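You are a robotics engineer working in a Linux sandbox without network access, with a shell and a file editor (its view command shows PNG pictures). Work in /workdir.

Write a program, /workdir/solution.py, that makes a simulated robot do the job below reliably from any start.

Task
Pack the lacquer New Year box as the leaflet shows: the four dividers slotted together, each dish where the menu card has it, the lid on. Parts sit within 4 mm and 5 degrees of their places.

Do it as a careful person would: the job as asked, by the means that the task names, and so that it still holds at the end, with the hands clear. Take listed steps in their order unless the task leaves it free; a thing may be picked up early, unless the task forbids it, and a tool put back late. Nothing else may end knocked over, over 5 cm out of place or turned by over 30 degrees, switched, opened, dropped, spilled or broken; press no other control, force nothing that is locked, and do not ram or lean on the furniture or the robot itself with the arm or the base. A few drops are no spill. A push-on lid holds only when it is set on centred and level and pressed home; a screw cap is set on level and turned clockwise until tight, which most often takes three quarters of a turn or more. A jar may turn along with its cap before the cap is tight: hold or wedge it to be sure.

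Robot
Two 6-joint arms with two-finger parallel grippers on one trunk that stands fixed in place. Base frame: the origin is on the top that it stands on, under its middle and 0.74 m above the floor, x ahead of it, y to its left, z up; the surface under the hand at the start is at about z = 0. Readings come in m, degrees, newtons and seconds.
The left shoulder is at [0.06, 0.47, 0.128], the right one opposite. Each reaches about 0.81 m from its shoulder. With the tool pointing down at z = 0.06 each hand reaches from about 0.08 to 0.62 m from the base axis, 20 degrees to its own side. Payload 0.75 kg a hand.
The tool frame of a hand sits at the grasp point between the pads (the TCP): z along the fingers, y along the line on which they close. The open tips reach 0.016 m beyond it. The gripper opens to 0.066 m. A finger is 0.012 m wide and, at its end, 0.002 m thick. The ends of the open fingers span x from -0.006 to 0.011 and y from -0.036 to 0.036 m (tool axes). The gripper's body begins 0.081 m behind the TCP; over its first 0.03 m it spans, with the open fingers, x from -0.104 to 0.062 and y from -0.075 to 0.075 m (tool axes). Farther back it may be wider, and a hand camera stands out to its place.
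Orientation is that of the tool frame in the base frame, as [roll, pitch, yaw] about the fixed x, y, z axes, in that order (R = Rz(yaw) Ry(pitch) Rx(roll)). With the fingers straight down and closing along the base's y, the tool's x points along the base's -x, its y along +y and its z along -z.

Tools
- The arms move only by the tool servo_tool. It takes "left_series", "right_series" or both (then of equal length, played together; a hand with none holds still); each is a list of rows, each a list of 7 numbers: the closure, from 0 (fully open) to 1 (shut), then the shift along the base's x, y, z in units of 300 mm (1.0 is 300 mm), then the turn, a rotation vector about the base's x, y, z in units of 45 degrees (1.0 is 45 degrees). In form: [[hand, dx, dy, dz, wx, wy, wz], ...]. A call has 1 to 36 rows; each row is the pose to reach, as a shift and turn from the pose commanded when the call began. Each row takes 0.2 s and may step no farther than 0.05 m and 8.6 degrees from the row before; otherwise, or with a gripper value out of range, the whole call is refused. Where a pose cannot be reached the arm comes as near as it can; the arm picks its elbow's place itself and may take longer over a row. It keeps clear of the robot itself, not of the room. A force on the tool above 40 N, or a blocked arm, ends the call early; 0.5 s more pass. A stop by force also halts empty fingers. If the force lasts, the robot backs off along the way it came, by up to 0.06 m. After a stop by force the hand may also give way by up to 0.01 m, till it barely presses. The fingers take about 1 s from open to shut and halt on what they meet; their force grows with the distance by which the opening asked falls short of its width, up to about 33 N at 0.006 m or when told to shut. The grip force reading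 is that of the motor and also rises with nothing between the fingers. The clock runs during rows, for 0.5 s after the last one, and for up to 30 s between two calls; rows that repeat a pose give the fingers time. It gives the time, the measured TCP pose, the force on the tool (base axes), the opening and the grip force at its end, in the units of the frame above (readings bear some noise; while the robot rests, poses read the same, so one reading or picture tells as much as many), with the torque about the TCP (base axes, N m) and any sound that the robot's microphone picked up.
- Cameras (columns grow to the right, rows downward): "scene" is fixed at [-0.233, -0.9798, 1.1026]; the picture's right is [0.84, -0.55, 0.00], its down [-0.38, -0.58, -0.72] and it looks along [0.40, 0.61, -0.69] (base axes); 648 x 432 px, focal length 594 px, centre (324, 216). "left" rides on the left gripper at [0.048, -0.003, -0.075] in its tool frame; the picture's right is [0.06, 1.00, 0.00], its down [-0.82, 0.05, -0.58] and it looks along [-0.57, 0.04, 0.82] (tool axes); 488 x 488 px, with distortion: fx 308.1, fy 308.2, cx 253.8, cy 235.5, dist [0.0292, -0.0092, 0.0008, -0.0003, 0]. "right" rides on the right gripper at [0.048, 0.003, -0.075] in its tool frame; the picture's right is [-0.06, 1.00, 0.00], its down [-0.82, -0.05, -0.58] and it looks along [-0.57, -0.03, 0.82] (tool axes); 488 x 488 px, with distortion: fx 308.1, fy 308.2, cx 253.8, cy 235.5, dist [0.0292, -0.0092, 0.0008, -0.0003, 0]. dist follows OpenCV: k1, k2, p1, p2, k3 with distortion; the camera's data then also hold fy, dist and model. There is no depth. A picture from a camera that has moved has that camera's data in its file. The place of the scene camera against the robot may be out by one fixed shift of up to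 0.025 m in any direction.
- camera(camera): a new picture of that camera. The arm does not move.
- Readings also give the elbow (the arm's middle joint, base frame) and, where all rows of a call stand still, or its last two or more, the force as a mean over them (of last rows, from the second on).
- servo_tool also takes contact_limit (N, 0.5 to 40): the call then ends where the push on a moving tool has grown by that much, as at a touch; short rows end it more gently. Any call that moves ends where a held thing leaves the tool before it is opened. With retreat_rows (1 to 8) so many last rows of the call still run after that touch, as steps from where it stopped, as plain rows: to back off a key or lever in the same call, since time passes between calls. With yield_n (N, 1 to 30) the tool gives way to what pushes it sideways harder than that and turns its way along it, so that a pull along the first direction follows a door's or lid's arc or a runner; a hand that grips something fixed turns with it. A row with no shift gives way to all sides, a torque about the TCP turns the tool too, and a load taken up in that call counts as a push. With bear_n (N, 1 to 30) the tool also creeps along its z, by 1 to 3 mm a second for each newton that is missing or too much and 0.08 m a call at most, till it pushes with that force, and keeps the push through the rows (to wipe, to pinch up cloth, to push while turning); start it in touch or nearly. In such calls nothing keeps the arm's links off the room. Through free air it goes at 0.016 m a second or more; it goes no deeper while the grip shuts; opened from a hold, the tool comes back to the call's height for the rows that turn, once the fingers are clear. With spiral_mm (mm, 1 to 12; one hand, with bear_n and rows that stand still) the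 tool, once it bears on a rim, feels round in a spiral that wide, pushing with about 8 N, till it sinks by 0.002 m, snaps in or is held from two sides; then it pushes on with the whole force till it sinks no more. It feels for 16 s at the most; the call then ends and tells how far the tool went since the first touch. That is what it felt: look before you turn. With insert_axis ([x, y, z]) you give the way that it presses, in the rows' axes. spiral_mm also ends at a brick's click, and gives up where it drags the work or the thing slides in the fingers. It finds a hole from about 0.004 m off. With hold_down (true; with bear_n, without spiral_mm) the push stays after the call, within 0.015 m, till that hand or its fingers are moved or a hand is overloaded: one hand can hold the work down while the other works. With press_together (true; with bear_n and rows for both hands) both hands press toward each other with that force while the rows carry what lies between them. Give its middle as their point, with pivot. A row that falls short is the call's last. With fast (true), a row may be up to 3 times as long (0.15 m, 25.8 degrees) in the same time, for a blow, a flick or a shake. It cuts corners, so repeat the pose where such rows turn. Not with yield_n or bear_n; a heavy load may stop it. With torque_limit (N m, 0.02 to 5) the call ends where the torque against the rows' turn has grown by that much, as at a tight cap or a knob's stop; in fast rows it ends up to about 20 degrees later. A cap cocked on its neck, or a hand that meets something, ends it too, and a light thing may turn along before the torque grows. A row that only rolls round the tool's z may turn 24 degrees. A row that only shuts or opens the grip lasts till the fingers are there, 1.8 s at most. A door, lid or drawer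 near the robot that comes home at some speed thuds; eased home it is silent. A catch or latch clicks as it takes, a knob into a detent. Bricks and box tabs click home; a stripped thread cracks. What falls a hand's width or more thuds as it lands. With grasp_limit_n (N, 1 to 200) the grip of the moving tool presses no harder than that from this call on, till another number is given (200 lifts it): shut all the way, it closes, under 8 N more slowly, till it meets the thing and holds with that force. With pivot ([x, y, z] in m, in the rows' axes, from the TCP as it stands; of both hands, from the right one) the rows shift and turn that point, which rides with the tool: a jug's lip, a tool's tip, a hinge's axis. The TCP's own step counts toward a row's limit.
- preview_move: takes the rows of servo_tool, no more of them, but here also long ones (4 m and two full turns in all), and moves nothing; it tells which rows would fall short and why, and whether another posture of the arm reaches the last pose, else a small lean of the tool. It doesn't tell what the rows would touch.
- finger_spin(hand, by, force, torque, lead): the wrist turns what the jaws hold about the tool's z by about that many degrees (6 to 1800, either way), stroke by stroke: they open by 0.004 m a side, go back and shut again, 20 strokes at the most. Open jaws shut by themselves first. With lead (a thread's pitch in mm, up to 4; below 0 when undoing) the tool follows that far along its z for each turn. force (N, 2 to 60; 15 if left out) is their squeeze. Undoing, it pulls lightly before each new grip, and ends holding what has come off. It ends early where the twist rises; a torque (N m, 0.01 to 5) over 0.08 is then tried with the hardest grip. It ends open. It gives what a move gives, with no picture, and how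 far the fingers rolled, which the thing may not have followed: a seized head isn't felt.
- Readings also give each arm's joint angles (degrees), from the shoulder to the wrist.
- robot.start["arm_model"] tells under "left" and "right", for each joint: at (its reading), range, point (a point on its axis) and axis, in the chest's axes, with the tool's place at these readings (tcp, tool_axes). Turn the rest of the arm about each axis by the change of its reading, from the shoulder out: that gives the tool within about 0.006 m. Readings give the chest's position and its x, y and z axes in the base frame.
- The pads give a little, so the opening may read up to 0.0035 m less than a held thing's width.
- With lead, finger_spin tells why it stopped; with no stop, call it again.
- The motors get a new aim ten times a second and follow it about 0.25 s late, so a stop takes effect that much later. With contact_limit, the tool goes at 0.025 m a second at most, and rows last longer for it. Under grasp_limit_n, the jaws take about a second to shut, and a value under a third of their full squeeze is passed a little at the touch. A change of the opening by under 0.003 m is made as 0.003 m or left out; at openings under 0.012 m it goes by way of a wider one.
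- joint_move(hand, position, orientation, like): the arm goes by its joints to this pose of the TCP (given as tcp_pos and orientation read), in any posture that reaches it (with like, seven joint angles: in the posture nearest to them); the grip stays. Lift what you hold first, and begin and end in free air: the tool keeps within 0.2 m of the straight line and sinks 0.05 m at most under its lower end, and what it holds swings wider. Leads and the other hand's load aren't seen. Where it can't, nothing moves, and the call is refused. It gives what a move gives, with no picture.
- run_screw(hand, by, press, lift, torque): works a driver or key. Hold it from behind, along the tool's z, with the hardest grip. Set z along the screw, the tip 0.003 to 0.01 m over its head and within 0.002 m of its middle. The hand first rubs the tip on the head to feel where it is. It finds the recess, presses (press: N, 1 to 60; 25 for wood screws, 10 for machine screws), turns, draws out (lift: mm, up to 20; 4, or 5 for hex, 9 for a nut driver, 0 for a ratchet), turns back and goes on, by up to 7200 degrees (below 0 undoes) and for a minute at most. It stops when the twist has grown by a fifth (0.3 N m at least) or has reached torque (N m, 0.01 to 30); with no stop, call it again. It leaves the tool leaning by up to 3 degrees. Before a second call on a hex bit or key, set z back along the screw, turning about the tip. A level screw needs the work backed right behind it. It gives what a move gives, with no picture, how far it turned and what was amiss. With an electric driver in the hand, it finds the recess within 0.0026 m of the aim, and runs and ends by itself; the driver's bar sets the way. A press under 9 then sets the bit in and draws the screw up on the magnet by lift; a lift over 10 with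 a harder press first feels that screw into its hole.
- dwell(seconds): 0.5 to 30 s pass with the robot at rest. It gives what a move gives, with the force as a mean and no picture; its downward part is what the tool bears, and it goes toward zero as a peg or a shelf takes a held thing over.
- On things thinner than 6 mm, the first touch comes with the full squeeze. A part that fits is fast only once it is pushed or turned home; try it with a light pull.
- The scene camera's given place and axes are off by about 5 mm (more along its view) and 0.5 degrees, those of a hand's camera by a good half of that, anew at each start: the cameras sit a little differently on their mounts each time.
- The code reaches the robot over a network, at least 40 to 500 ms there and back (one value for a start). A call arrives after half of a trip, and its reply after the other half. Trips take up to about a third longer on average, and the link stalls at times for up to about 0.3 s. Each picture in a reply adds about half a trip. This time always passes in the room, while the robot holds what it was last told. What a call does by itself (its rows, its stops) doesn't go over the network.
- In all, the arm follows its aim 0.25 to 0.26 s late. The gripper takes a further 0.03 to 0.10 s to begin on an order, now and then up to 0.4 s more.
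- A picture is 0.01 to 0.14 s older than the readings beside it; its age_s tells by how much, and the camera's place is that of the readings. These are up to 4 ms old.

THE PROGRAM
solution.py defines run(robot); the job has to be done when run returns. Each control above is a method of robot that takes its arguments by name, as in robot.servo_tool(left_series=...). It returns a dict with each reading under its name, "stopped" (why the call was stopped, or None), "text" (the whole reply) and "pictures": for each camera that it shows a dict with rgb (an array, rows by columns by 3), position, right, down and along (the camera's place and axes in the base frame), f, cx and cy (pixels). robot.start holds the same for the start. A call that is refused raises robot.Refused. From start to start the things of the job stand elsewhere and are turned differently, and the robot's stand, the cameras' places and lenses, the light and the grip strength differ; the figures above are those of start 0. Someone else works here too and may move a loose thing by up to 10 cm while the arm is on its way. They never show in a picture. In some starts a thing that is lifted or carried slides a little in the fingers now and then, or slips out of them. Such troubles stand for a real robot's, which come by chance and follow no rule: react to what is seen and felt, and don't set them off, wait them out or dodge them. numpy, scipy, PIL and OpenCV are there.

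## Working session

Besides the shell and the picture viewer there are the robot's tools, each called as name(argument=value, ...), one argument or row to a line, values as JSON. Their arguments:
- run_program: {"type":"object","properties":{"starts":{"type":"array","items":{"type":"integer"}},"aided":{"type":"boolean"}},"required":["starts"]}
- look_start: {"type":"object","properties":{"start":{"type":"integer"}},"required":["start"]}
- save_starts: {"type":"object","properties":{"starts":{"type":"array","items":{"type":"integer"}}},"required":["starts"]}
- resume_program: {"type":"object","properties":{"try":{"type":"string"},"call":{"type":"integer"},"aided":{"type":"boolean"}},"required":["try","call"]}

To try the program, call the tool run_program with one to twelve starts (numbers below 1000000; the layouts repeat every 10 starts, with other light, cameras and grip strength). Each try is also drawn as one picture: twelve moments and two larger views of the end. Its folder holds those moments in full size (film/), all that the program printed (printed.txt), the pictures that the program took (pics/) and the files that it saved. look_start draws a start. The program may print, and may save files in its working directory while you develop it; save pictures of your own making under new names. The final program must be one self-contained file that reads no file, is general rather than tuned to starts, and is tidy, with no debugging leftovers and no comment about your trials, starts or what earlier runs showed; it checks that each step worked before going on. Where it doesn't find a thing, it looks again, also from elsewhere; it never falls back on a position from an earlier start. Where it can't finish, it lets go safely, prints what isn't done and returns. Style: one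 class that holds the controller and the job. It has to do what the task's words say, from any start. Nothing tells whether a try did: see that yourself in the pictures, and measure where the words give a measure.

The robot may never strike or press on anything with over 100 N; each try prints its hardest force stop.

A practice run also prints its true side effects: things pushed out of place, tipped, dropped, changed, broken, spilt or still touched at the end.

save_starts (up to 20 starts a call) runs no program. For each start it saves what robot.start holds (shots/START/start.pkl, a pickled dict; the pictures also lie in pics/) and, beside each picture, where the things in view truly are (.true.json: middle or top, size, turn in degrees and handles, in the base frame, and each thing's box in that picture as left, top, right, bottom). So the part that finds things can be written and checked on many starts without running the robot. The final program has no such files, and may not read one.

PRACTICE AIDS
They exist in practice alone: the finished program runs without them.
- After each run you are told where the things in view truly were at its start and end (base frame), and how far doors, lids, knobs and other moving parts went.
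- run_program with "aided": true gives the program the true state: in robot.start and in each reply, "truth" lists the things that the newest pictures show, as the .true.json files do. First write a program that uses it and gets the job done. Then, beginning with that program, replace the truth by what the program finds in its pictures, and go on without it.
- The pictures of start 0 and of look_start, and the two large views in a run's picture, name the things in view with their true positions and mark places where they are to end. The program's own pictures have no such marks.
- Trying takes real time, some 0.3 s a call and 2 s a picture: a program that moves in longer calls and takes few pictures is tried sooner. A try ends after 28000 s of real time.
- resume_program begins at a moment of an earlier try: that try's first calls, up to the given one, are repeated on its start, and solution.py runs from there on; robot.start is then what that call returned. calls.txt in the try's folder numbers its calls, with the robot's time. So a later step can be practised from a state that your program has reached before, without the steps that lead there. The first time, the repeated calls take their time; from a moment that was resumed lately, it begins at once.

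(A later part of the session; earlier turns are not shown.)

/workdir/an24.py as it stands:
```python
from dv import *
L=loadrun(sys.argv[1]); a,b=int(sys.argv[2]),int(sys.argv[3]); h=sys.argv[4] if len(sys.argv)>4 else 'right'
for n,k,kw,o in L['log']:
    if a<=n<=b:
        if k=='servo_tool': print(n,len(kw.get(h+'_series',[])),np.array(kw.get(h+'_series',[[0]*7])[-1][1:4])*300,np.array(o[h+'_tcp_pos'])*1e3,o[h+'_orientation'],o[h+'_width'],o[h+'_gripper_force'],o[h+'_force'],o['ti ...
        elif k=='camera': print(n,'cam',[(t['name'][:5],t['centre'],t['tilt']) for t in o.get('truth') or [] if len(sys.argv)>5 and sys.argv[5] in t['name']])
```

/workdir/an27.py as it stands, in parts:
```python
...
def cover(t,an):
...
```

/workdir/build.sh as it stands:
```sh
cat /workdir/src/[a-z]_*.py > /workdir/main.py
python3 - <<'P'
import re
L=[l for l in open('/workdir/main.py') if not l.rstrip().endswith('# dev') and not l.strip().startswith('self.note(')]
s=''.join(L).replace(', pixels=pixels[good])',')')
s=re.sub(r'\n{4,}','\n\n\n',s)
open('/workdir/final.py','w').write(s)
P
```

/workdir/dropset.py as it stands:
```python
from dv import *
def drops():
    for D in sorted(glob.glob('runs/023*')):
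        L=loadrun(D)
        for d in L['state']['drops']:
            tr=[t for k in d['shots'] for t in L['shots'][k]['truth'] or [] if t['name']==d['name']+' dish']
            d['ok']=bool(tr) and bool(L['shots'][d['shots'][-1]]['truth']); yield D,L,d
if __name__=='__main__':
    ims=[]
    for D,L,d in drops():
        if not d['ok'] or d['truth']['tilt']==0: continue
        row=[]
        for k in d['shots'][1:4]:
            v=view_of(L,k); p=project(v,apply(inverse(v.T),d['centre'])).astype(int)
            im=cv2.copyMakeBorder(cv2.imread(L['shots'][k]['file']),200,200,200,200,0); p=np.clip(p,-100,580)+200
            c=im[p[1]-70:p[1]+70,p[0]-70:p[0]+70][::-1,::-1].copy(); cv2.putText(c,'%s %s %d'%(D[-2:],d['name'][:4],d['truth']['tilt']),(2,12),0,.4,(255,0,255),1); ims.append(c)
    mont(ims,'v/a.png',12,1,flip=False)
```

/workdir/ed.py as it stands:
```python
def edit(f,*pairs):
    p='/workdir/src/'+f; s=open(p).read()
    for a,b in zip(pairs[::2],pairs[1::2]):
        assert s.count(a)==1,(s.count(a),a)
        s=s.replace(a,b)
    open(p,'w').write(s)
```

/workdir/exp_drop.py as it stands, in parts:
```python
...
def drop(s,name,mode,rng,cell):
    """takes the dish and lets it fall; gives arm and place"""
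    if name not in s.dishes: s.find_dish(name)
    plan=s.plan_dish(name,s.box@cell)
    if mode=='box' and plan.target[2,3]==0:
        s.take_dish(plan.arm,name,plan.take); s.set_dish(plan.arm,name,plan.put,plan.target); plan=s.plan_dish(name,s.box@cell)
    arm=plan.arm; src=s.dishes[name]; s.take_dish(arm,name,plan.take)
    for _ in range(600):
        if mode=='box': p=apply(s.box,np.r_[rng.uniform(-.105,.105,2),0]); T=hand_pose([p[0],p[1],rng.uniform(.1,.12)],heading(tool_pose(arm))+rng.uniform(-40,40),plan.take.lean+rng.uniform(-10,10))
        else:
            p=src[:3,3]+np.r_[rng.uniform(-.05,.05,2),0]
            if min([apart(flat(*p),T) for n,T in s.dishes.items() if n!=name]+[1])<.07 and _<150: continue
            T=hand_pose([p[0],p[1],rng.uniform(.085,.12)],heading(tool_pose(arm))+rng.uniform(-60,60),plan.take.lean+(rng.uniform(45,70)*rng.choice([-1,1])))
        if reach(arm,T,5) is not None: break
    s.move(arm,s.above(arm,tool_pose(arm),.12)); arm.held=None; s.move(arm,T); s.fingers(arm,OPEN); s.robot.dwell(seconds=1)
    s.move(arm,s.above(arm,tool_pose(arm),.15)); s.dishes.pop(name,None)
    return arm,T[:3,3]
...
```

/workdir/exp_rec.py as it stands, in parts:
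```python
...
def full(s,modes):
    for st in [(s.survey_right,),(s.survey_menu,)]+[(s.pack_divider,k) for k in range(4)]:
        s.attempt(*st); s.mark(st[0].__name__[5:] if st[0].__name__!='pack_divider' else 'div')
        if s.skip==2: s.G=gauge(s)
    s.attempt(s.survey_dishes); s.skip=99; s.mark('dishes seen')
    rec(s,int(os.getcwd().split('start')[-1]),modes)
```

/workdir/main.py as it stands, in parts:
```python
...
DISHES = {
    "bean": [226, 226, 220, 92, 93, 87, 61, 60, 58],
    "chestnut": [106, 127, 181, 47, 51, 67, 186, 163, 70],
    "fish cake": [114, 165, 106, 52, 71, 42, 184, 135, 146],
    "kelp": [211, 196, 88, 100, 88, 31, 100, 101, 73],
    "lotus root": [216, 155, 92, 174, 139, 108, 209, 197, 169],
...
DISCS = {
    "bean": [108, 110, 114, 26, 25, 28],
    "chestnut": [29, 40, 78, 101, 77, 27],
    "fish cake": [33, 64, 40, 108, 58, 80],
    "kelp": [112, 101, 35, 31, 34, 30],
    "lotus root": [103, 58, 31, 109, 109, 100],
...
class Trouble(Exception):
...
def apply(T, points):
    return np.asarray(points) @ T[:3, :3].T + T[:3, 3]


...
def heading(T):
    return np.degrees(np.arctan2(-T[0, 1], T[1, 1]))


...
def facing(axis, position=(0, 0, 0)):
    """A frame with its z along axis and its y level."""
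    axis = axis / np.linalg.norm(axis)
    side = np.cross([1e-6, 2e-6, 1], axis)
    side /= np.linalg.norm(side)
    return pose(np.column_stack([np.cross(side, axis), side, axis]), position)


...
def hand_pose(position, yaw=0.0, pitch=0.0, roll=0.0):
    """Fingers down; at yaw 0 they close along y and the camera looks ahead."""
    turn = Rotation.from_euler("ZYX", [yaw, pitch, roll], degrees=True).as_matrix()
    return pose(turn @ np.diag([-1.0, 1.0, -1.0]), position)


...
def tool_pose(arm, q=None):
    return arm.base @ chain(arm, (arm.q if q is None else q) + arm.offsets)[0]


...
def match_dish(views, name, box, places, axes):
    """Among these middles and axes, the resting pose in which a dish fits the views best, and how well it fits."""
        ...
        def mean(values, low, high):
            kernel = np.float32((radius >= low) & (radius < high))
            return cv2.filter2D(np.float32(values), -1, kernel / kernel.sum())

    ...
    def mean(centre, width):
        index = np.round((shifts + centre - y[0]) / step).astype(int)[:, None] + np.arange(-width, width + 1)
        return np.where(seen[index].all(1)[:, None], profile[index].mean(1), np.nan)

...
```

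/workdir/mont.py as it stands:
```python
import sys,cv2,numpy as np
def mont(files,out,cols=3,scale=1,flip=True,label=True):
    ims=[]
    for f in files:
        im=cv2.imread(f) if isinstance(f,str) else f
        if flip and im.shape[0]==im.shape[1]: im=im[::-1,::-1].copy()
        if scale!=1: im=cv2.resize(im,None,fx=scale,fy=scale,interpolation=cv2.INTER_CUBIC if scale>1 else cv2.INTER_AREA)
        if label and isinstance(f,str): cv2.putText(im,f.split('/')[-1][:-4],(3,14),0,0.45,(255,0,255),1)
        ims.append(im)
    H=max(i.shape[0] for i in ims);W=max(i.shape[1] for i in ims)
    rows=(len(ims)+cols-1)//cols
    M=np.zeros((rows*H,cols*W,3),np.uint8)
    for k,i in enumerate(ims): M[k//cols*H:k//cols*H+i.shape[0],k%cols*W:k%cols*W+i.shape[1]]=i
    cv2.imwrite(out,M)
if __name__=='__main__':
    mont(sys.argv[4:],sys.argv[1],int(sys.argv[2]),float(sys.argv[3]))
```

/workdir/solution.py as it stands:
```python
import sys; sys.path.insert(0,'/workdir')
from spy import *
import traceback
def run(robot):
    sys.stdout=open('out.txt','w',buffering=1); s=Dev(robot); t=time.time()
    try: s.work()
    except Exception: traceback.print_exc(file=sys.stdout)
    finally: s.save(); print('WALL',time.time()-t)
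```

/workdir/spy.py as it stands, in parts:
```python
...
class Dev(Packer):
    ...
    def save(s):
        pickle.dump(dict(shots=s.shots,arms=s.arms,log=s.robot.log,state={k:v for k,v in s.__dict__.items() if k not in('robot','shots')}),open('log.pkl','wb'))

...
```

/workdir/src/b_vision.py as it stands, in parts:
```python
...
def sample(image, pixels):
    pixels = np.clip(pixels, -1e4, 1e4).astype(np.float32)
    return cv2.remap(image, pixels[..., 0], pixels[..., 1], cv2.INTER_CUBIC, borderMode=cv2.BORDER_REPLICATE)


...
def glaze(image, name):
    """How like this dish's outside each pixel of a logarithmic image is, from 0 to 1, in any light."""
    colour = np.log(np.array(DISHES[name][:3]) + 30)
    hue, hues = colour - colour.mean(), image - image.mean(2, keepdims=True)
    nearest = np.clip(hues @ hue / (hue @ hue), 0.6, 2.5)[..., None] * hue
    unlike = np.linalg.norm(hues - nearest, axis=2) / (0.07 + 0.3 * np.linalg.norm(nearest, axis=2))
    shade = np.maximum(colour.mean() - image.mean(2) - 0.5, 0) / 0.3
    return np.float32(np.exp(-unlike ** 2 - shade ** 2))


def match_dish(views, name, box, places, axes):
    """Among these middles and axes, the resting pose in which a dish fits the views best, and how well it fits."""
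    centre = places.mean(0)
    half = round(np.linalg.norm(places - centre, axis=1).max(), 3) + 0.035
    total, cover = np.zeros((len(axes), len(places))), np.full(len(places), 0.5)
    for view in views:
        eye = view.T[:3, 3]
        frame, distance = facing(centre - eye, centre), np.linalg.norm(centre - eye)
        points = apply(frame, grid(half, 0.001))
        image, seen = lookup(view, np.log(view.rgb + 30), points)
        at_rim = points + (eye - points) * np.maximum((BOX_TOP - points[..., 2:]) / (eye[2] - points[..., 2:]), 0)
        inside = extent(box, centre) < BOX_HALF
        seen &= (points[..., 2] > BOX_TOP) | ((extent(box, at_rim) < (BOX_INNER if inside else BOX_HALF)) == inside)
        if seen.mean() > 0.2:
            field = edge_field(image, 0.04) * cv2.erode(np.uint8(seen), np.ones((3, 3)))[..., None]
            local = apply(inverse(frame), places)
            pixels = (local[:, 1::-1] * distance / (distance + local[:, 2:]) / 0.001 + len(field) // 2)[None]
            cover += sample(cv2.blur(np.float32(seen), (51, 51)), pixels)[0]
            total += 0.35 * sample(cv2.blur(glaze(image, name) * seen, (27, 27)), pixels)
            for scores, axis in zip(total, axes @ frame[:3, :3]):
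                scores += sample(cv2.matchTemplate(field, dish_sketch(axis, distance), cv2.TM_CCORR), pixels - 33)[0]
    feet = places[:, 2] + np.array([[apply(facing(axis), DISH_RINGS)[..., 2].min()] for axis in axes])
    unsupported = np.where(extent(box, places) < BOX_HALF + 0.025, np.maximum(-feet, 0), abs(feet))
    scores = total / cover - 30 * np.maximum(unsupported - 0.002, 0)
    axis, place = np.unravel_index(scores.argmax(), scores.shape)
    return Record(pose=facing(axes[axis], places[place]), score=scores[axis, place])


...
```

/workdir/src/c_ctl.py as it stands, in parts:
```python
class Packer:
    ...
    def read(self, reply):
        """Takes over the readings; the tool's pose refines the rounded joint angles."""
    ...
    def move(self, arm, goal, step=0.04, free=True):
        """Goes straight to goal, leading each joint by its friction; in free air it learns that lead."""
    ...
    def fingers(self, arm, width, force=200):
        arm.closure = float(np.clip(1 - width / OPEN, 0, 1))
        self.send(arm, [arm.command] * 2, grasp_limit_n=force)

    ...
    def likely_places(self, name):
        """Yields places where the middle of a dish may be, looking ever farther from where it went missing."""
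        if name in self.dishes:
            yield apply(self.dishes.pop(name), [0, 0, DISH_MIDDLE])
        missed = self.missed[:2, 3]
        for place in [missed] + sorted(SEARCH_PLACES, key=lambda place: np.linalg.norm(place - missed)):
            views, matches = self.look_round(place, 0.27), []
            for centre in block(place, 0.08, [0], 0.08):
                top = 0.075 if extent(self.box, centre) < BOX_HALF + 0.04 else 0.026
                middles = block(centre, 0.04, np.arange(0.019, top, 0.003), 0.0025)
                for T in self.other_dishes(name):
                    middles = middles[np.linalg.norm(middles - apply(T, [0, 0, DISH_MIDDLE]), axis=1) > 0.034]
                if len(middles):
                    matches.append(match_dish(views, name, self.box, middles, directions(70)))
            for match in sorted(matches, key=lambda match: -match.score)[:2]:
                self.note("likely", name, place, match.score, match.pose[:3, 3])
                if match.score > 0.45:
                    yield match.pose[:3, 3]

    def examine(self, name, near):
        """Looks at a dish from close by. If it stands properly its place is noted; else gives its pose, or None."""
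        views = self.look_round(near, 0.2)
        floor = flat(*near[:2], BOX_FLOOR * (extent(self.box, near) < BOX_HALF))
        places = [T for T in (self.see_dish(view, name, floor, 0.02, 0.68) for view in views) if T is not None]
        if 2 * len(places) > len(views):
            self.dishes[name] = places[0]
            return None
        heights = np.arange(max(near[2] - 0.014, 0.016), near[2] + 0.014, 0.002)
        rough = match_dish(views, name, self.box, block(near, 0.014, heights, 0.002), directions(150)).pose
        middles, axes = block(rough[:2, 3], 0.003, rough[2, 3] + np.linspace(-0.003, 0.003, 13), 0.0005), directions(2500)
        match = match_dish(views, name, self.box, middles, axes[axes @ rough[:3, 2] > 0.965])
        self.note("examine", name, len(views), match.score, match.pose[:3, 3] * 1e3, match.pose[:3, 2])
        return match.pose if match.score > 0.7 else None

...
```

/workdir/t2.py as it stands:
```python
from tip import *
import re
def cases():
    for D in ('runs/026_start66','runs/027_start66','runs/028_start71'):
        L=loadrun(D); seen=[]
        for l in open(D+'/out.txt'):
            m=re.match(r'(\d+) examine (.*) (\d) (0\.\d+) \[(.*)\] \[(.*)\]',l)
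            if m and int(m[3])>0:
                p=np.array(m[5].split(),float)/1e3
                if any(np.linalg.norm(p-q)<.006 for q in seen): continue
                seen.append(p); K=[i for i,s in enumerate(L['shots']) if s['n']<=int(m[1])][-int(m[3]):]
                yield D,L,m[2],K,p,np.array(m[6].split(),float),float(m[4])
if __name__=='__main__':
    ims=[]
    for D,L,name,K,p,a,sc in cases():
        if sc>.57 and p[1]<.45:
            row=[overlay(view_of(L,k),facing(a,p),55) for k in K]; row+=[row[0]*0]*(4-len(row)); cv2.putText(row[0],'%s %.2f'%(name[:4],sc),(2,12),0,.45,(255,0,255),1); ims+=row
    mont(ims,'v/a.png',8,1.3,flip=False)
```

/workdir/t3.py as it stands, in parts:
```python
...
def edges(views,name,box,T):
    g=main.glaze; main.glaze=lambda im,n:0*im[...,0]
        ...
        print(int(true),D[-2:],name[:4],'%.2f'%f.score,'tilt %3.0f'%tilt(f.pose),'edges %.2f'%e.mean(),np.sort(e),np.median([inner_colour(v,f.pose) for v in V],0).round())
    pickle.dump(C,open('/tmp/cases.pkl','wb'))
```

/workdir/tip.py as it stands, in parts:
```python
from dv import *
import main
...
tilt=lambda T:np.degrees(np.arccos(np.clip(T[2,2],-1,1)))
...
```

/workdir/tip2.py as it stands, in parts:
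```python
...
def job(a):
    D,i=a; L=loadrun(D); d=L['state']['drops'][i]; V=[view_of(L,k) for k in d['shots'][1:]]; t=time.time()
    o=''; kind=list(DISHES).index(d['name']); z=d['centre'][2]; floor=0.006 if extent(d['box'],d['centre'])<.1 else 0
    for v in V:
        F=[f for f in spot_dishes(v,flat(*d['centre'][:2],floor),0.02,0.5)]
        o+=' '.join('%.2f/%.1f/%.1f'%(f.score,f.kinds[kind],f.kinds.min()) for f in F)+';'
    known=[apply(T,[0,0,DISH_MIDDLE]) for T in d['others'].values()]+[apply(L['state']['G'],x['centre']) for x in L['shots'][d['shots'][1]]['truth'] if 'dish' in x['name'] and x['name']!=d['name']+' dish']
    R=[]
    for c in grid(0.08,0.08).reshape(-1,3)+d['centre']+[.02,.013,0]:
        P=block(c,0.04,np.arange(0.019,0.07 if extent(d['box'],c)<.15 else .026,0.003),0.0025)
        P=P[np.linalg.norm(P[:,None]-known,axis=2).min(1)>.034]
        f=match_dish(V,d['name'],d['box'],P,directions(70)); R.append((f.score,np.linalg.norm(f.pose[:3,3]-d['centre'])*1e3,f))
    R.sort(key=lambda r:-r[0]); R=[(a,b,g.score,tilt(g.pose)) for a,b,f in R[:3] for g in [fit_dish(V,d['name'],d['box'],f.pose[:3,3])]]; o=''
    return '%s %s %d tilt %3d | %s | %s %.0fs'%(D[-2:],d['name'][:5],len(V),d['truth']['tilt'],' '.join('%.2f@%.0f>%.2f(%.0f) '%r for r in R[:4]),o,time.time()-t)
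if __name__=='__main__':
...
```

```bash
cd /workdir; cat > t4.py <<'P'
from tip import *
from t3 import edges
C=pickle.load(open('/tmp/cases.pkl','rb')); old=main.glaze
def make(lo,hi,a,b):
    def glaze(image,name):
        colour=np.log(2.1*np.array(DISCS[name][:3])+30)
        hue,hues=colour-colour.mean(),image-image.mean(2,keepdims=True)
        nearest=np.clip(hues@hue/(hue@hue),lo,hi)[...,None]*hue
        unlike=np.linalg.norm(hues-nearest,axis=2)/(a+b*np.linalg.norm(nearest,axis=2))
        shade=np.maximum(colour.mean()-image.mean(2)-0.5,0)/0.3
        return np.float32(np.exp(-unlike**2-shade**2))
    return glaze
V=[old,make(.4,1.6,.07,.3),make(.3,1.6,.07,.15),make(.2,1.6,.09,.1)]; R=[]
for true,D,views,name,box,T in C:
    n=len(views); e=edges(views,name,box,T).mean(); g=[]
    for main.glaze in V:
        g.append((np.mean([match_dish([v],name,box,T[None,:3,3],T[None,:3,2]).score*1.5 for v in views])-e)/.35)
    main.glaze=old; R.append([true,e,*g])
    if true or e>.29: print(int(true),D[-2:],name[:4],n,'%.2f'%e,np.array(g))
R=np.array(R)
for k in range(len(V)):
    for w in (.15,.25,.35):
        s=R[:,1]+w*R[:,2+k]; print(k,w,np.sort(s[R[:,0]==1])[:4],np.sort(s[R[:,0]==0])[::-1][:4])
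P
python3 t4.py
```

```text
1 61 roe 4 0.52 [0.96 0.19 0.19 0.4 ]
1 61 lotu 4 0.58 [0.89 0.74 0.53 0.5 ]
1 61 kelp 4 0.59 [0.93 0.94 0.93 0.95]
1 61 ches 4 0.78 [0.86 0.83 0.72 0.73]
1 61 bean 4 0.83 [0.73 0.88 0.88 0.89]
1 62 lotu 4 0.69 [0.84 0.79 0.72 0.74]
1 62 praw 2 0.75 [0.51 0.48 0.47 0.5 ]
1 62 pea 3 0.63 [0.71 0.7  0.71 0.75]
1 62 ches 4 0.64 [0.83 0.82 0.75 0.75]
1 62 bean 2 0.74 [0.71 0.83 0.83 0.84]
1 63 roe 4 0.58 [0.65 0.85 0.88 0.92]
1 63 lotu 4 0.81 [0.47 0.48 0.46 0.71]
1 63 ches 4 0.82 [0.18 0.2  0.2  0.21]
1 63 bean 2 0.61 [0.88 0.68 0.69 0.78]
1 65 roe 4 0.61 [0.67 0.82 0.84 0.9 ]
1 66 kelp 3 0.66 [0.58 0.61 0.61 0.75]
1 67 praw 4 0.76 [0.97 0.95 0.9  0.89]
1 67 ches 4 0.82 [0.8  0.77 0.74 0.75]
1 67 bean 4 0.77 [0.86 0.71 0.73 0.8 ]
0 66 roe 3 0.42 [0.79 0.64 0.66 0.81]
1 66 lotu 4 0.71 [0.93 0.8  0.62 0.59]
1 66 kelp 4 0.78 [0.56 0.6  0.61 0.7 ]
0 66 kelp 4 0.44 [0.83 0.85 0.65 0.58]
0 66 kelp 4 0.44 [0.81 0.82 0.6  0.54]
0 66 kelp 4 0.43 [0.79 0.8  0.57 0.51]
0 66 kelp 4 0.39 [0.86 0.87 0.68 0.62]
0 66 kelp 4 0.41 [0.79 0.81 0.58 0.51]
0 66 kelp 4 0.43 [0.79 0.8  0.57 0.51]
1 71 roe 4 0.60 [0.46 0.94 0.94 0.95]
0 71 roe 3 0.41 [0.97 0.38 0.4  0.62]
0 71 roe 4 0.31 [0.85 0.   0.   0.02]
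0 71 roe 1 0.39 [0.95 0.3  0.31 0.54]
0 71 roe 3 0.30 [0.92 0.14 0.13 0.31]
0 0.15 [0.66 0.67 0.68 0.71] [0.57 0.56 0.56 0.55]
0 0.25 [0.71 0.74 0.77 0.78] [0.65 0.65 0.64 0.63]
0 0.35 [0.75 0.81 0.85 0.86] [0.75 0.73 0.73 0.72]
1 0.15 [0.55 0.69 0.71 0.71] [0.57 0.56 0.55 0.55]
1 0.25 [0.57 0.77 0.78 0.79] [0.65 0.64 0.63 0.63]
1 0.35 [0.59 0.84 0.85 0.88] [0.74 0.72 0.71 0.71]
2 0.15 [0.55 0.66 0.71 0.72] [0.54 0.53 0.52 0.52]
2 0.25 [0.57 0.71 0.79 0.8 ] [0.6  0.59 0.59 0.57]
2 0.35 [0.59 0.77 0.86 0.88] [0.67 0.65 0.65 0.63]
3 0.15 [0.58 0.66 0.72 0.73] [0.54 0.53 0.52 0.51]
3 0.25 [0.63 0.71 0.81 0.81] [0.62 0.59 0.57 0.56]
3 0.35 [0.67 0.76 0.89 0.89] [0.7  0.65 0.63 0.62]
```

```bash
cd /workdir; python3 - <<'P'
from ed import edit
edit('b_vision.py','''    colour = np.log(np.array(DISHES[name][:3]) + 30)
''','''    colour = np.log(2.1 * np.array(DISCS[name][:3]) + 30)
''','np.clip(hues @ hue / (hue @ hue), 0.6, 2.5)','np.clip(hues @ hue / (hue @ hue), 0.2, 1.6)','(0.07 + 0.3 * np.linalg.norm(nearest, axis=2))','(0.09 + 0.1 * np.linalg.norm(nearest, axis=2))',
'''    total, cover = np.zeros((len(axes), len(places))), np.full(len(places), 0.5)
''','''    outlines, glazed, cover = np.zeros((len(axes), len(places))), np.zeros(len(places)), np.full(len(places), 0.5)
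''','''            total += 0.35 * sample(cv2.blur(glaze(image, name) * seen, (27, 27)), pixels)
            for scores, axis in zip(total, axes @ frame[:3, :3]):
''','''            glazed += sample(cv2.blur(glaze(image, name) * seen, (27, 27)), pixels)[0]
            for scores, axis in zip(outlines, axes @ frame[:3, :3]):
''','scores = total / cover - 30','scores = (outlines + 0.3 * glazed) / cover - 30',
'''    return Record(pose=facing(axes[axis], places[place]), score=scores[axis, place])
''','''    return Record(pose=facing(axes[axis], places[place]), score=scores[axis, place],
                  outline=outlines[axis, place] / cover[place])
''')
edit('c_ctl.py','match.pose if match.score > 0.7 else None','match.pose if match.outline > 0.43 and match.score > 0.53 else None','if match.score > 0.45:','if match.score > 0.4:','len(views), match.score, match.pose','len(views), match.score, match.outline, match.pose')
s=open('tip2.py').read().replace("(a,b,g.score,tilt(g.pose))","(a,b,g.score,g.outline,tilt(g.pose))").replace("%.2f@%.0f>%.2f(%.0f) ","%.2f@%.0f>%.2f/%.2f(%.0f) ").replace('Pool(8)','Pool(2)'); open('tip2.py','w').write(s)
P
sh build.sh; timeout 570 python3 tip2.py
```

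```text
61 roe 4 tilt 180 | 0.48@3>0.58/0.47(176)  0.26@143>0.24/0.20(84)  0.20@145>0.22/0.13(138)  |  11s
61 lotus 4 tilt 180 | 0.53@10>0.65/0.52(174)  0.43@140>0.45/0.19(113)  0.43@146>0.43/0.38(61)  |  11s
61 kelp 4 tilt  90 | 0.62@3>0.80/0.55(90)  0.34@22>0.78/0.53(90)  0.34@88>0.39/0.23(50)  |  12s
61 chest 4 tilt  90 | 0.73@4>0.75/0.54(90)  0.46@123>0.53/0.52(58)  0.46@70>0.52/0.52(66)  |  12s
61 bean 4 tilt  90 | 0.78@1>1.00/0.76(91)  0.54@134>0.53/0.43(102)  0.41@61>0.48/0.48(28)  |  12s
62 lotus 4 tilt  90 | 0.72@3>0.83/0.63(89)  0.36@76>0.36/0.15(89)  0.36@113>0.38/0.19(75)  |  12s
62 prawn 2 tilt  72 | 0.67@3>0.72/0.60(71)  0.28@21>0.59/0.49(129)  0.21@146>0.27/0.25(94)  |  6s
62 pea 3 tilt  72 | 0.55@3>0.74/0.55(76)  0.47@147>0.51/0.33(94)  0.38@133>0.43/0.22(76)  |  8s
62 chest 4 tilt  90 | 0.62@6>0.81/0.60(89)  0.40@105>0.36/0.35(132)  0.38@95>0.06/0.06(44)  |  11s
62 bean 2 tilt  90 | 0.66@5>0.79/0.59(92)  0.49@53>0.57/0.46(129)  0.40@92>0.40/0.40(42)  |  6s
63 roe 4 tilt 180 | 0.67@7>0.76/0.52(176)  0.31@21>0.76/0.52(176)  0.22@148>0.29/0.29(43)  |  11s
63 lotus 4 tilt   0 | 0.87@4>0.90/0.72(176)  0.39@47>0.44/0.22(108)  0.39@48>0.43/0.22(108)  |  12s
63 chest 4 tilt   0 | 0.58@4>0.79/0.74(2)  0.45@101>0.49/0.49(163)  0.42@98>0.50/0.50(159)  |  12s
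63 bean 2 tilt  90 | 0.68@10>0.72/0.52(162)  0.48@99>0.55/0.54(2)  0.43@107>0.46/0.46(9)  |  6s
65 roe 4 tilt 180 | 0.70@3>0.79/0.55(177)  0.35@130>0.27/0.27(43)  0.31@124>0.33/0.33(139)  |  11s
66 kelp 3 tilt 180 | 0.64@3>0.77/0.57(178)  0.49@128>0.57/0.51(140)  0.42@26>0.69/0.49(172)  |  9s
67 prawn 4 tilt 180 | 0.79@4>0.91/0.68(176)  0.41@159>0.46/0.45(126)  0.27@116>0.29/0.27(95)  |  12s
67 chest 4 tilt  90 | 0.81@1>0.92/0.71(89)  0.41@92>0.46/0.46(56)  0.36@64>0.38/0.38(64)  |  13s
67 bean 4 tilt  90 | 0.71@2>0.91/0.69(89)  0.45@120>0.58/0.57(63)  0.45@82>0.45/0.45(50)  |  12s
```

```bash
cd /workdir; python3 - <<'P'
from ed import edit
edit('b_vision.py','''                  outline=outlines[axis, place] / cover[place])
''','''                  outline=outlines[axis, place] / cover[place], glaze=glazed[place] / cover[place])
''')
edit('c_ctl.py','match.outline > 0.43 and match.score > 0.53 else','match.outline > 0.43 and match.glaze > 0.25 else','match.score, match.outline, match.pose','match.outline, match.glaze, match.pose')
P
sh build.sh; awk '$1>=685 && $1<=700' runs/028_start70/out.txt | cut -c1-140; python3 an24.py runs/028_start70 690 701; echo; awk '$1>=40 && $1<=75' runs/028_start79/out.txt | cut -c1-140; python3 an24.py runs/028_start79 56 66
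```

```text
691 plan pea right [0.24 0.04] [ 0.32 -0.21] 15 (9, 14.6) (54, 2.2)
695 see pea 0.8755 2.3625 2.3625 [1.47 1.42]
699 settle 3 [ 0.95  0.95  6.31 12.97 -7.06 -2.49]
699 TROUBLE the right hand did not get to its place
692 19 [-39.64 427.44 -83.92] [267.2  35.3 115.7] [-178.7, -11.2, -175.0] 0.066 0.1 [-4.1, -9.3, -1.3] 1124.8
693 3 [  7.19   8.36 -31.17] [271.4  43.9  83.4] [-178.3, -11.6, -175.0] 0.066 0.2 [-4.2, -9.0, -1.0] 1126.4
694 2 [0. 0. 0.] [271.4  44.   83.3] [-178.3, -11.6, -175.0] 0.062 0.0 [-0.3, -1.8, 0.8] 1128.0
695 cam []
696 4 [ -9.32   0.84 -18.52] [263.8  42.3  44.6] [-177.3, -12.4, -174.7] 0.062 0.1 [2.7, 3.5, -0.1] 1130.4
697 2 [0.46 0.12 0.9 ] [263.6  42.2  46.6] [-177.3, -12.5, -174.6] 0.062 0.0 [-1.1, -3.4, -2.2] 1131.7
698 2 [0.45 0.12 1.35] [264.4  42.3  46.2] [-177.5, -12.1, -174.4] 0.062 0.0 [5.1, 9.4, 0.7] 1133.2
699 2 [-0.72  0.82  1.85] [263.9  43.   47.3] [-177.7, -12.1, -174.3] 0.062 0.1 [3.5, 7.4, -1.0] 1134.8
700 7 [ 6.31 -2.13 -2.44] [267.8  43.6  66.4] [-177.9, -12.2, -174.6] 0.062 0.1 [-4.2, -8.5, -1.1] 1137.1
701 3 [ 4.39 -8.54 54.77] [272.8  35.   97.6] [-177.6, -12.7, -174.8] 0.062 0.1 [-0.6, -1.0, -2.1] 1138.7

56 grip 0.0625 88.1916 [-0.02 -0.5  -0.87]
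60 settle 1 [-0.04  0.05  1.09  5.73 -4.93  0.96]
64 settle 3 [ 1.28  0.85 -6.07 12.86 -9.04  0.18]
64 TROUBLE the right hand did not get to its place
70 track box 125 0.7962 [ 0.21 -0.16 -0.83]
73 divider 67 0.8375 0.0 1.8356 [ 0.16  0.    0.01 -0.01  0.   -0.16]
57 7 [ 75.82  97.26 -30.  ] [ 250.4 -330.9  112.4] [175.7, -27.2, -89.9] 0.0178 0.1 [-2.6, -2.6, 0.2] 63.4
58 6 [-83.25 -55.1  -27.87] [ 169.5 -383.    83.4] [175.8, -27.1, -90.2] 0.0178 0.0 [2.4, 2.4, 0.1] 65.2
59 3 [  0.77  -3.17 -39.27] [ 170.2 -382.1   46.4] [175.8, -28.0, -90.8] 0.0178 0.2 [1.2, 1.0, 2.6] 66.4
60 2 [0.87 0.01 5.78] [ 170.8 -383.    47.7] [175.8, -27.8, -90.9] 0.0178 0.1 [1.8, 2.7, -2.3] 67.4
61 7 [ -1.56  -1.17 -29.58] [ 169.9 -383.9   30.3] [175.8, -28.3, -91.2] 0.0178 0.2 [1.1, 0.1, 1.4] 69.0
62 3 [-0.76 -3.92 -9.78] [ 169.8 -384.    30.2] [175.8, -28.4, -91.1] 0.0178 0.1 [0.2, -0.3, 2.0] 69.7
63 3 [-0.68 -3.79 -9.7 ] [ 169.7 -384.1   30.1] [175.8, -28.4, -91.1] 0.0178 0.0 [0.8, -1.1, 2.2] 70.5
64 3 [-0.6  -3.71 -9.64] [ 169.6 -384.2   30. ] [175.8, -28.4, -91.1] 0.0178 0.1 [1.1, -0.5, 1.1] 71.3
65 5 [ 1.44 14.21 21.18] [ 169.4 -375.5   46.3] [175.4, -28.6, -90.3] 0.0178 0.1 [0.8, 0.6, -2.0] 73.0
66 3 [-0.44 17.45 30.74] [ 167.4 -358.7   75.6] [175.0, -28.5, -89.7] 0.0178 0.1 [0.8, -0.7, -3.7] 74.2
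```

```bash
cd /workdir; python3 an24.py runs/028_start71 308 314 right roe; python3 an24.py runs/028_start71 958 964 right roe; grep NOTE runs/028_start71/out.txt | cut -c1-100;  python3 an24.py runs/025_start66 254 259 right roe; python3 mont.py v/a.png 3 0.8 runs/028_start71/s310_r.png runs/028_start71/s960_r.png runs/028_start71/s1005_r.png
```

```text
308 cam [('roe d', [0.163, 0.066, 0.019], 0)]
309 4 [  3.06  10.31 -23.38] [164.7  63.1  29.5] [-175.7, 23.4, -101.8] 0.0621 0.2 [-1.0, -4.4, 1.2] 556.2
310 cam [('roe d', [0.163, 0.066, 0.019], 0)]
311 2 [0. 0. 0.] [166.4  65.5  30.4] [-175.7, 24.1, -101.7] 0.0453 8.0 [0.3, 0.4, 0.6] 559.4
312 5 [-0.97  2.72 61.37] [166.3  66.5  70.8] [-175.7, 23.8, -101.9] 0.0351 0.0 [-0.5, 1.3, -2.0] 561.5
313 2 [0. 0. 0.] [166.7  66.5  71.7] [-175.5, 23.9, -101.8] 0.0429 0.0 [-0.5, -1.4, 0.3] 563.0
314 4 [ -3.89 -10.84  23.81] [164.4  58.2  85.2] [-175.5, 23.2, -101.9] 0.0429 0.1 [1.2, 6.6, -0.6] 564.7
958 cam [('roe d', [0.155, 0.07, 0.019], 0)]
959 4 [  3.21  10.75 -23.2 ] [157.3  66.   29.8] [-175.6, 23.6, -101.7] 0.0621 0.0 [-0.9, -5.3, 0.8] 2662.0
960 cam [('roe d', [0.155, 0.07, 0.019], 0)]
961 2 [0. 0. 0.] [158.2  67.3  29.9] [-175.5, 23.8, -101.9] 0.045 8.5 [-0.3, -2.9, 0.6] 2665.2
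962 5 [-1.73  1.2  58.27] [158.1  67.4  67.6] [-175.2, 22.8, -101.7] 0.0348 0.1 [0.5, 0.1, -1.6] 2667.4
963 2 [0. 0. 0.] [158.5  67.4  68.4] [-175.0, 23.0, -101.6] 0.0426 0.0 [0.1, -0.2, -0.1] 2669.0
964 4 [ -4.   -10.18  22.74] [155.9  59.1  80.8] [-174.8, 22.1, -101.6] 0.0426 0.0 [1.3, 5.3, -0.7] 2670.7
NOTE 312 ['stopped in row 5 (right hand): the held thing left the tool; the commanded pose is now th
NOTE 962 ['stopped in row 5 (right hand): the held thing left the tool; the commanded pose is now th
NOTE 1319 ['stopped in row 9 (right hand): the held thing left the tool; the commanded pose is now t
254 cam [('roe d', [0.279, 0.111, 0.019], 0)]
255 4 [  3.91  10.18 -23.51] [276.6 111.2  38.8] [178.9, 25.6, -112.3] 0.0619 0.1 [-2.6, -5.1, 0.0] 346.1
256 cam [('roe d', [0.279, 0.111, 0.019], 0)]
257 2 [0. 0. 0.] [277.5 112.9  39.5] [178.7, 25.8, -112.2] 0.0456 5.1 [-2.2, -5.6, 0.8] 348.4
258 4 [  0.25  -2.52 104.53] [278.4 110.6 115.3] [178.6, 25.0, -112.2] 0.0354 0.1 [-0.7, -0.1, -1.7] 351.6
259 cam [('roe d', [0.285, 0.115, 0.019], 0)]
```

View /workdir/v/a.png

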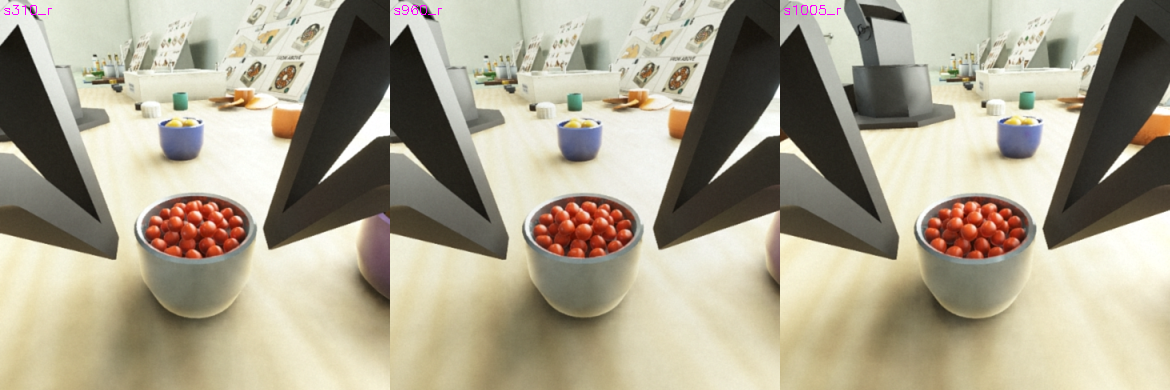

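```bash
cd /workdir; python3 - <<'P'
s=open('exp_drop.py').read()
s=s.replace("p=apply(s.box,np.r_[rng.uniform(-.105,.105,2),0]); T=hand_pose([p[0],p[1],rng.uniform(.1,.12)],heading(tool_pose(arm))+rng.uniform(-40,40),plan.take.lean+rng.uniform(-10,10))","p=apply(s.box@cell,[rng.uniform(-.045,.02),rng.uniform(-.02,.045),0]); T=hand_pose([p[0],p[1],rng.uniform(.095,.12)],plan.put.yaw+rng.uniform(-20,20),plan.take.lean+rng.uniform(-15,15))")
s=s.replace("arm.held=None; s.move(arm,T); s.fingers(arm,OPEN)","s.move(arm,T); arm.held=None; s.fingers(arm,OPEN)")
open('exp_drop.py','w').write(s)
P
cat > rec_solution.py <<'P'
import sys; sys.path.insert(0,'/workdir')
from exp_rec import *
def run(robot):
    sys.stdout=open('out.txt','w',buffering=1); s=Dev(robot); t=time.time()
    try: full(s,'tbtbbtbtb' if int(os.getcwd()[-1])%2 else 'btbttbtbb')
    except Exception: traceback.print_exc(file=sys.stdout)
    finally: s.save(); print('WALL',time.time()-t)
P
cp rec_solution.py solution.py; cp -r src src_028
```

```text
(no output)
```

run_program(
  starts=[80,81,83,88],
  aided=true,
)

```text
start 80: the program ran to its end; ended at 3279 s after 2000 calls; force stops 0; side effects: none; picture: runs/029_start80/film.png
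truly, at the start (base frame, m): lacquer box middle [0.39, -0.14, 0.026], turned -83.0 degrees; gold divider middle [0.118, -0.308, 0.017], turned -63.0 degrees; black divider middle [0.172, -0.281, 0.017], turned -63.0 degrees; gold divider middle [0.145, -0.294, 0.017], turned -63.0 degrees; black divider middle [0.199, -0.267, 0.017], turned -63.0 degrees; bean dish middle [0.351, 0.03, 0.019], turned -87.0 degrees; chestnut dish middle [0.243, 0.242, 0.019], turned -28.0 degrees; pea dish middle [0.482, 0.114, 0.019], turned -2.0 degrees; fish cake dish middle [0.21, -0.08, 0.019], turned -3.0 degrees; prawn dish middle [0.453, 0.201, 0.019], turned 78.0 degrees; omelette dish middle [0.158, 0.117, 0.019], turned 112.0 degrees; kelp dish middle [0.43, 0.027, 0.019], turned 140.0 degrees; lotus root dish middle [0.37, 0.208, 0.019], turned -171.0 degrees; roe dish middle [0.239, 0.039, 0.019], turned -161.0 degrees; lacquer lid middle [0.454, -0.435, 0.018], turned -81.0 degrees; divider rack middle [0.158, -0.288, 0.008], turned -63.0 degrees
truly, at the end (base frame, m): lacquer box middle [0.391, -0.139, 0.026], turned -83.0 degrees; gold divider middle [0.425, -0.134, 0.018], turned -83.0 degrees; black divider middle [0.387, -0.105, 0.018], turned -172.0 degrees; gold divider middle [0.357, -0.144, 0.018], turned -83.0 degrees; black divider middle [0.395, -0.173, 0.018], turned -172.0 degrees; bean dish middle [0.317, -0.081, 0.025], turned 7.0 degrees; chestnut dish middle [0.323, -0.147, 0.025], turned 176.0 degrees; pea dish middle [0.333, -0.214, 0.025], turned 2.0 degrees; fish cake dish middle [0.383, -0.071, 0.025], turned -12.0 degrees; prawn dish middle [0.391, -0.139, 0.025], turned 139.0 degrees; omelette dish middle [0.4, -0.207, 0.025], turned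 139.0 degrees; kelp dish middle [0.45, -0.062, 0.025], turned 84.0 degrees; lotus root dish middle [0.457, -0.13, 0.025], turned -5.0 degrees; roe dish middle [0.466, -0.197, 0.025], turned 79.0 degrees; lacquer lid middle [0.454, -0.435, 0.018], turned -81.0 degrees; spinner nut middle [0.237, 0.45, 0.013], turned -90.0 degrees

start 81: the program ran to its end; ended at 4233 s after 1475 calls; force stops 0; side effects: none; picture: runs/029_start81/film.png
truly, at the start (base frame, m): lacquer box middle [0.357, -0.151, 0.026], turned -108.0 degrees; gold divider middle [0.203, -0.424, 0.017], turned -102.0 degrees; black divider middle [0.262, -0.437, 0.017], turned -102.0 degrees; gold divider middle [0.233, -0.43, 0.017], turned -102.0 degrees; black divider middle [0.291, -0.443, 0.017], turned -102.0 degrees; bean dish middle [0.34, 0.022, 0.019], turned -88.0 degrees; chestnut dish middle [0.215, 0.229, 0.019], turned -71.0 degrees; pea dish middle [0.467, 0.127, 0.019], turned 6.0 degrees; fish cake dish middle [0.156, -0.027, 0.019], turned 37.0 degrees; prawn dish middle [0.447, 0.241, 0.019], turned 54.0 degrees; omelette dish middle [0.248, 0.032, 0.019], turned 76.0 degrees; kelp dish middle [0.435, 0.05, 0.019], turned 158.0 degrees; lotus root dish middle [0.362, 0.242, 0.019], turned 165.0 degrees; roe dish middle [0.247, 0.137, 0.019], turned -111.0 degrees; lacquer lid middle [0.457, -0.421, 0.018], turned -93.0 degrees; leaflet middle [0.617, 0.009, 0.133], turned -93.0 degrees
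truly, at the end (base frame, m): lacquer box middle [0.357, -0.151, 0.026], turned -108.0 degrees; gold divider middle [0.39, -0.161, 0.018], turned 72.0 degrees; black divider middle [0.368, -0.118, 0.018], turned 162.0 degrees; gold divider middle [0.325, -0.14, 0.018], turned -107.0 degrees; black divider middle [0.348, -0.183, 0.018], turned 162.0 degrees; bean dish middle [0.34, 0.022, 0.019], turned -88.0 degrees; chestnut dish middle [0.215, 0.229, 0.019], turned -71.0 degrees; pea dish middle [0.467, 0.127, 0.019], turned 6.0 degrees; fish cake dish middle [0.156, -0.027, 0.019], turned 37.0 degrees; prawn dish middle [0.447, 0.241, 0.019], turned 54.0 degrees; omelette dish middle [0.248, 0.032, 0.019], turned 76.0 degrees; kelp dish middle [0.435, 0.05, 0.019], turned 158.0 degrees; lotus root dish middle [0.362, 0.242, 0.019], turned 165.0 degrees; roe dish middle [0.241, 0.106, 0.023], turned -126.0 degrees; lacquer lid middle [0.457, -0.421, 0.018], turned -93.0 degrees; spinner nut middle [0.237, 0.45, 0.013], turned -90.0 degrees

start 83: the program ran to its end; ended at 2061 s after 1192 calls; force stops 0; side effects: none; picture: runs/029_start83/film.png
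truly, at the start (base frame, m): lacquer box middle [0.329, -0.163, 0.026], turned -80.0 degrees; gold divider middle [0.194, -0.443, 0.017], turned -81.0 degrees; black divider middle [0.254, -0.434, 0.017], turned -81.0 degrees; gold divider middle [0.224, -0.438, 0.017], turned -81.0 degrees; black divider middle [0.283, -0.429, 0.017], turned -81.0 degrees; bean dish middle [0.354, 0.048, 0.019], turned -74.0 degrees; chestnut dish middle [0.173, 0.148, 0.019], turned -31.0 degrees; pea dish middle [0.436, 0.117, 0.019], turned -5.0 degrees; fish cake dish middle [0.204, 0.008, 0.019], turned 65.0 degrees; prawn dish middle [0.421, 0.193, 0.019], turned 81.0 degrees; omelette dish middle [0.272, 0.084, 0.019], turned 93.0 degrees; kelp dish middle [0.433, 0.02, 0.019], turned 155.0 degrees; lotus root dish middle [0.256, 0.156, 0.019], turned -158.0 degrees; roe dish middle [0.347, 0.125, 0.019], turned -130.0 degrees; lacquer lid middle [0.45, -0.441, 0.018], turned -98.0 degrees; leaflet middle [0.603, 0.039, 0.133], turned -82.0 degrees
truly, at the end (base frame, m): lacquer box middle [0.33, -0.157, 0.026], turned -80.0 degrees; gold divider middle [0.364, -0.151, 0.018], turned -80.0 degrees; black divider middle [0.324, -0.123, 0.018], turned -169.0 degrees; gold divider middle [0.297, -0.163, 0.018], turned -80.0 degrees; black divider middle [0.336, -0.19, 0.018], turned -170.0 degrees; bean dish middle [0.354, 0.048, 0.019], turned -74.0 degrees; chestnut dish middle [0.173, 0.148, 0.019], turned -31.0 degrees; pea dish middle [0.436, 0.117, 0.019], turned -5.0 degrees; fish cake dish middle [0.204, 0.008, 0.019], turned 65.0 degrees; prawn dish middle [0.421, 0.193, 0.019], turned 81.0 degrees; omelette dish middle [0.341, -0.234, 0.029], turned 100.0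 degrees; kelp dish middle [0.385, -0.08, 0.025], turned 107.0 degrees; lotus root dish middle [0.396, -0.144, 0.025], turned 167.0 degrees; roe dish middle [0.41, -0.211, 0.025], turned 90.0 degrees; lacquer lid middle [0.45, -0.441, 0.018], turned -98.0 degrees; spinner nut middle [0.237, 0.45, 0.013], turned -90.0 degrees

start 88: the program ran to its end; ended at 4527 s after 1609 calls; force stops 0; side effects: none; picture: runs/029_start88/film.png
truly, at the start (base frame, m): lacquer box middle [0.38, -0.263, 0.026], turned -102.0 degrees; gold divider middle [0.194, -0.506, 0.017], turned -110.0 degrees; black divider middle [0.251, -0.526, 0.017], turned -110.0 degrees; gold divider middle [0.223, -0.516, 0.017], turned -110.0 degrees; black divider middle [0.279, -0.536, 0.017], turned -110.0 degrees; bean dish middle [0.359, -0.053, 0.019], turned -82.0 degrees; chestnut dish middle [0.152, 0.095, 0.019], turned -75.0 degrees; pea dish middle [0.438, 0.021, 0.019], turned -22.0 degrees; fish cake dish middle [0.172, -0.097, 0.019], turned 16.0 degrees; prawn dish middle [0.43, 0.143, 0.019], turned 87.0 degrees; omelette dish middle [0.269, 0.061, 0.019], turned 114.0 degrees; kelp dish middle [0.444, -0.069, 0.019], turned 170.0 degrees; lotus root dish middle [0.325, 0.154, 0.019], turned -173.0 degrees; roe dish middle [0.347, 0.036, 0.019], turned -129.0 degrees; lacquer lid middle [0.452, -0.51, 0.018], turned -90.0 degrees; leaflet middle [0.625, -0.163, 0.133], turned -92.0 degrees
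truly, at the end (base frame, m): lacquer box middle [0.38, -0.263, 0.026], turned -102.0 degrees; gold divider middle [0.413, -0.27, 0.018], turned 78.0 degrees; black divider middle [0.387, -0.23, 0.018], turned 168.0 degrees; gold divider middle [0.347, -0.257, 0.018], turned -102.0 degrees; black divider middle [0.373, -0.297, 0.018], turned 168.0 degrees; bean dish middle [0.359, -0.053, 0.019], turned -82.0 degrees; chestnut dish middle [0.152, 0.095, 0.019], turned -75.0 degrees; pea dish middle [0.438, 0.021, 0.019], turned -22.0 degrees; fish cake dish middle [0.172, -0.097, 0.019], turned 16.0 degrees; prawn dish middle [0.43, 0.143, 0.019], turned 87.0 degrees; omelette dish middle [0.269, 0.061, 0.019], turned 114.0 degrees; kelp dish middle [0.444, -0.069, 0.019], turned 170.0 degrees; lotus root dish middle [0.325, 0.154, 0.019], turned -173.0 degrees; roe dish middle [0.401, -0.3, 0.049], turned 134.0 degrees; lacquer lid middle [0.452, -0.51, 0.018], turned -90.0 degrees; spinner nut middle [0.237, 0.35, 0.013], turned -90.0 degrees
```

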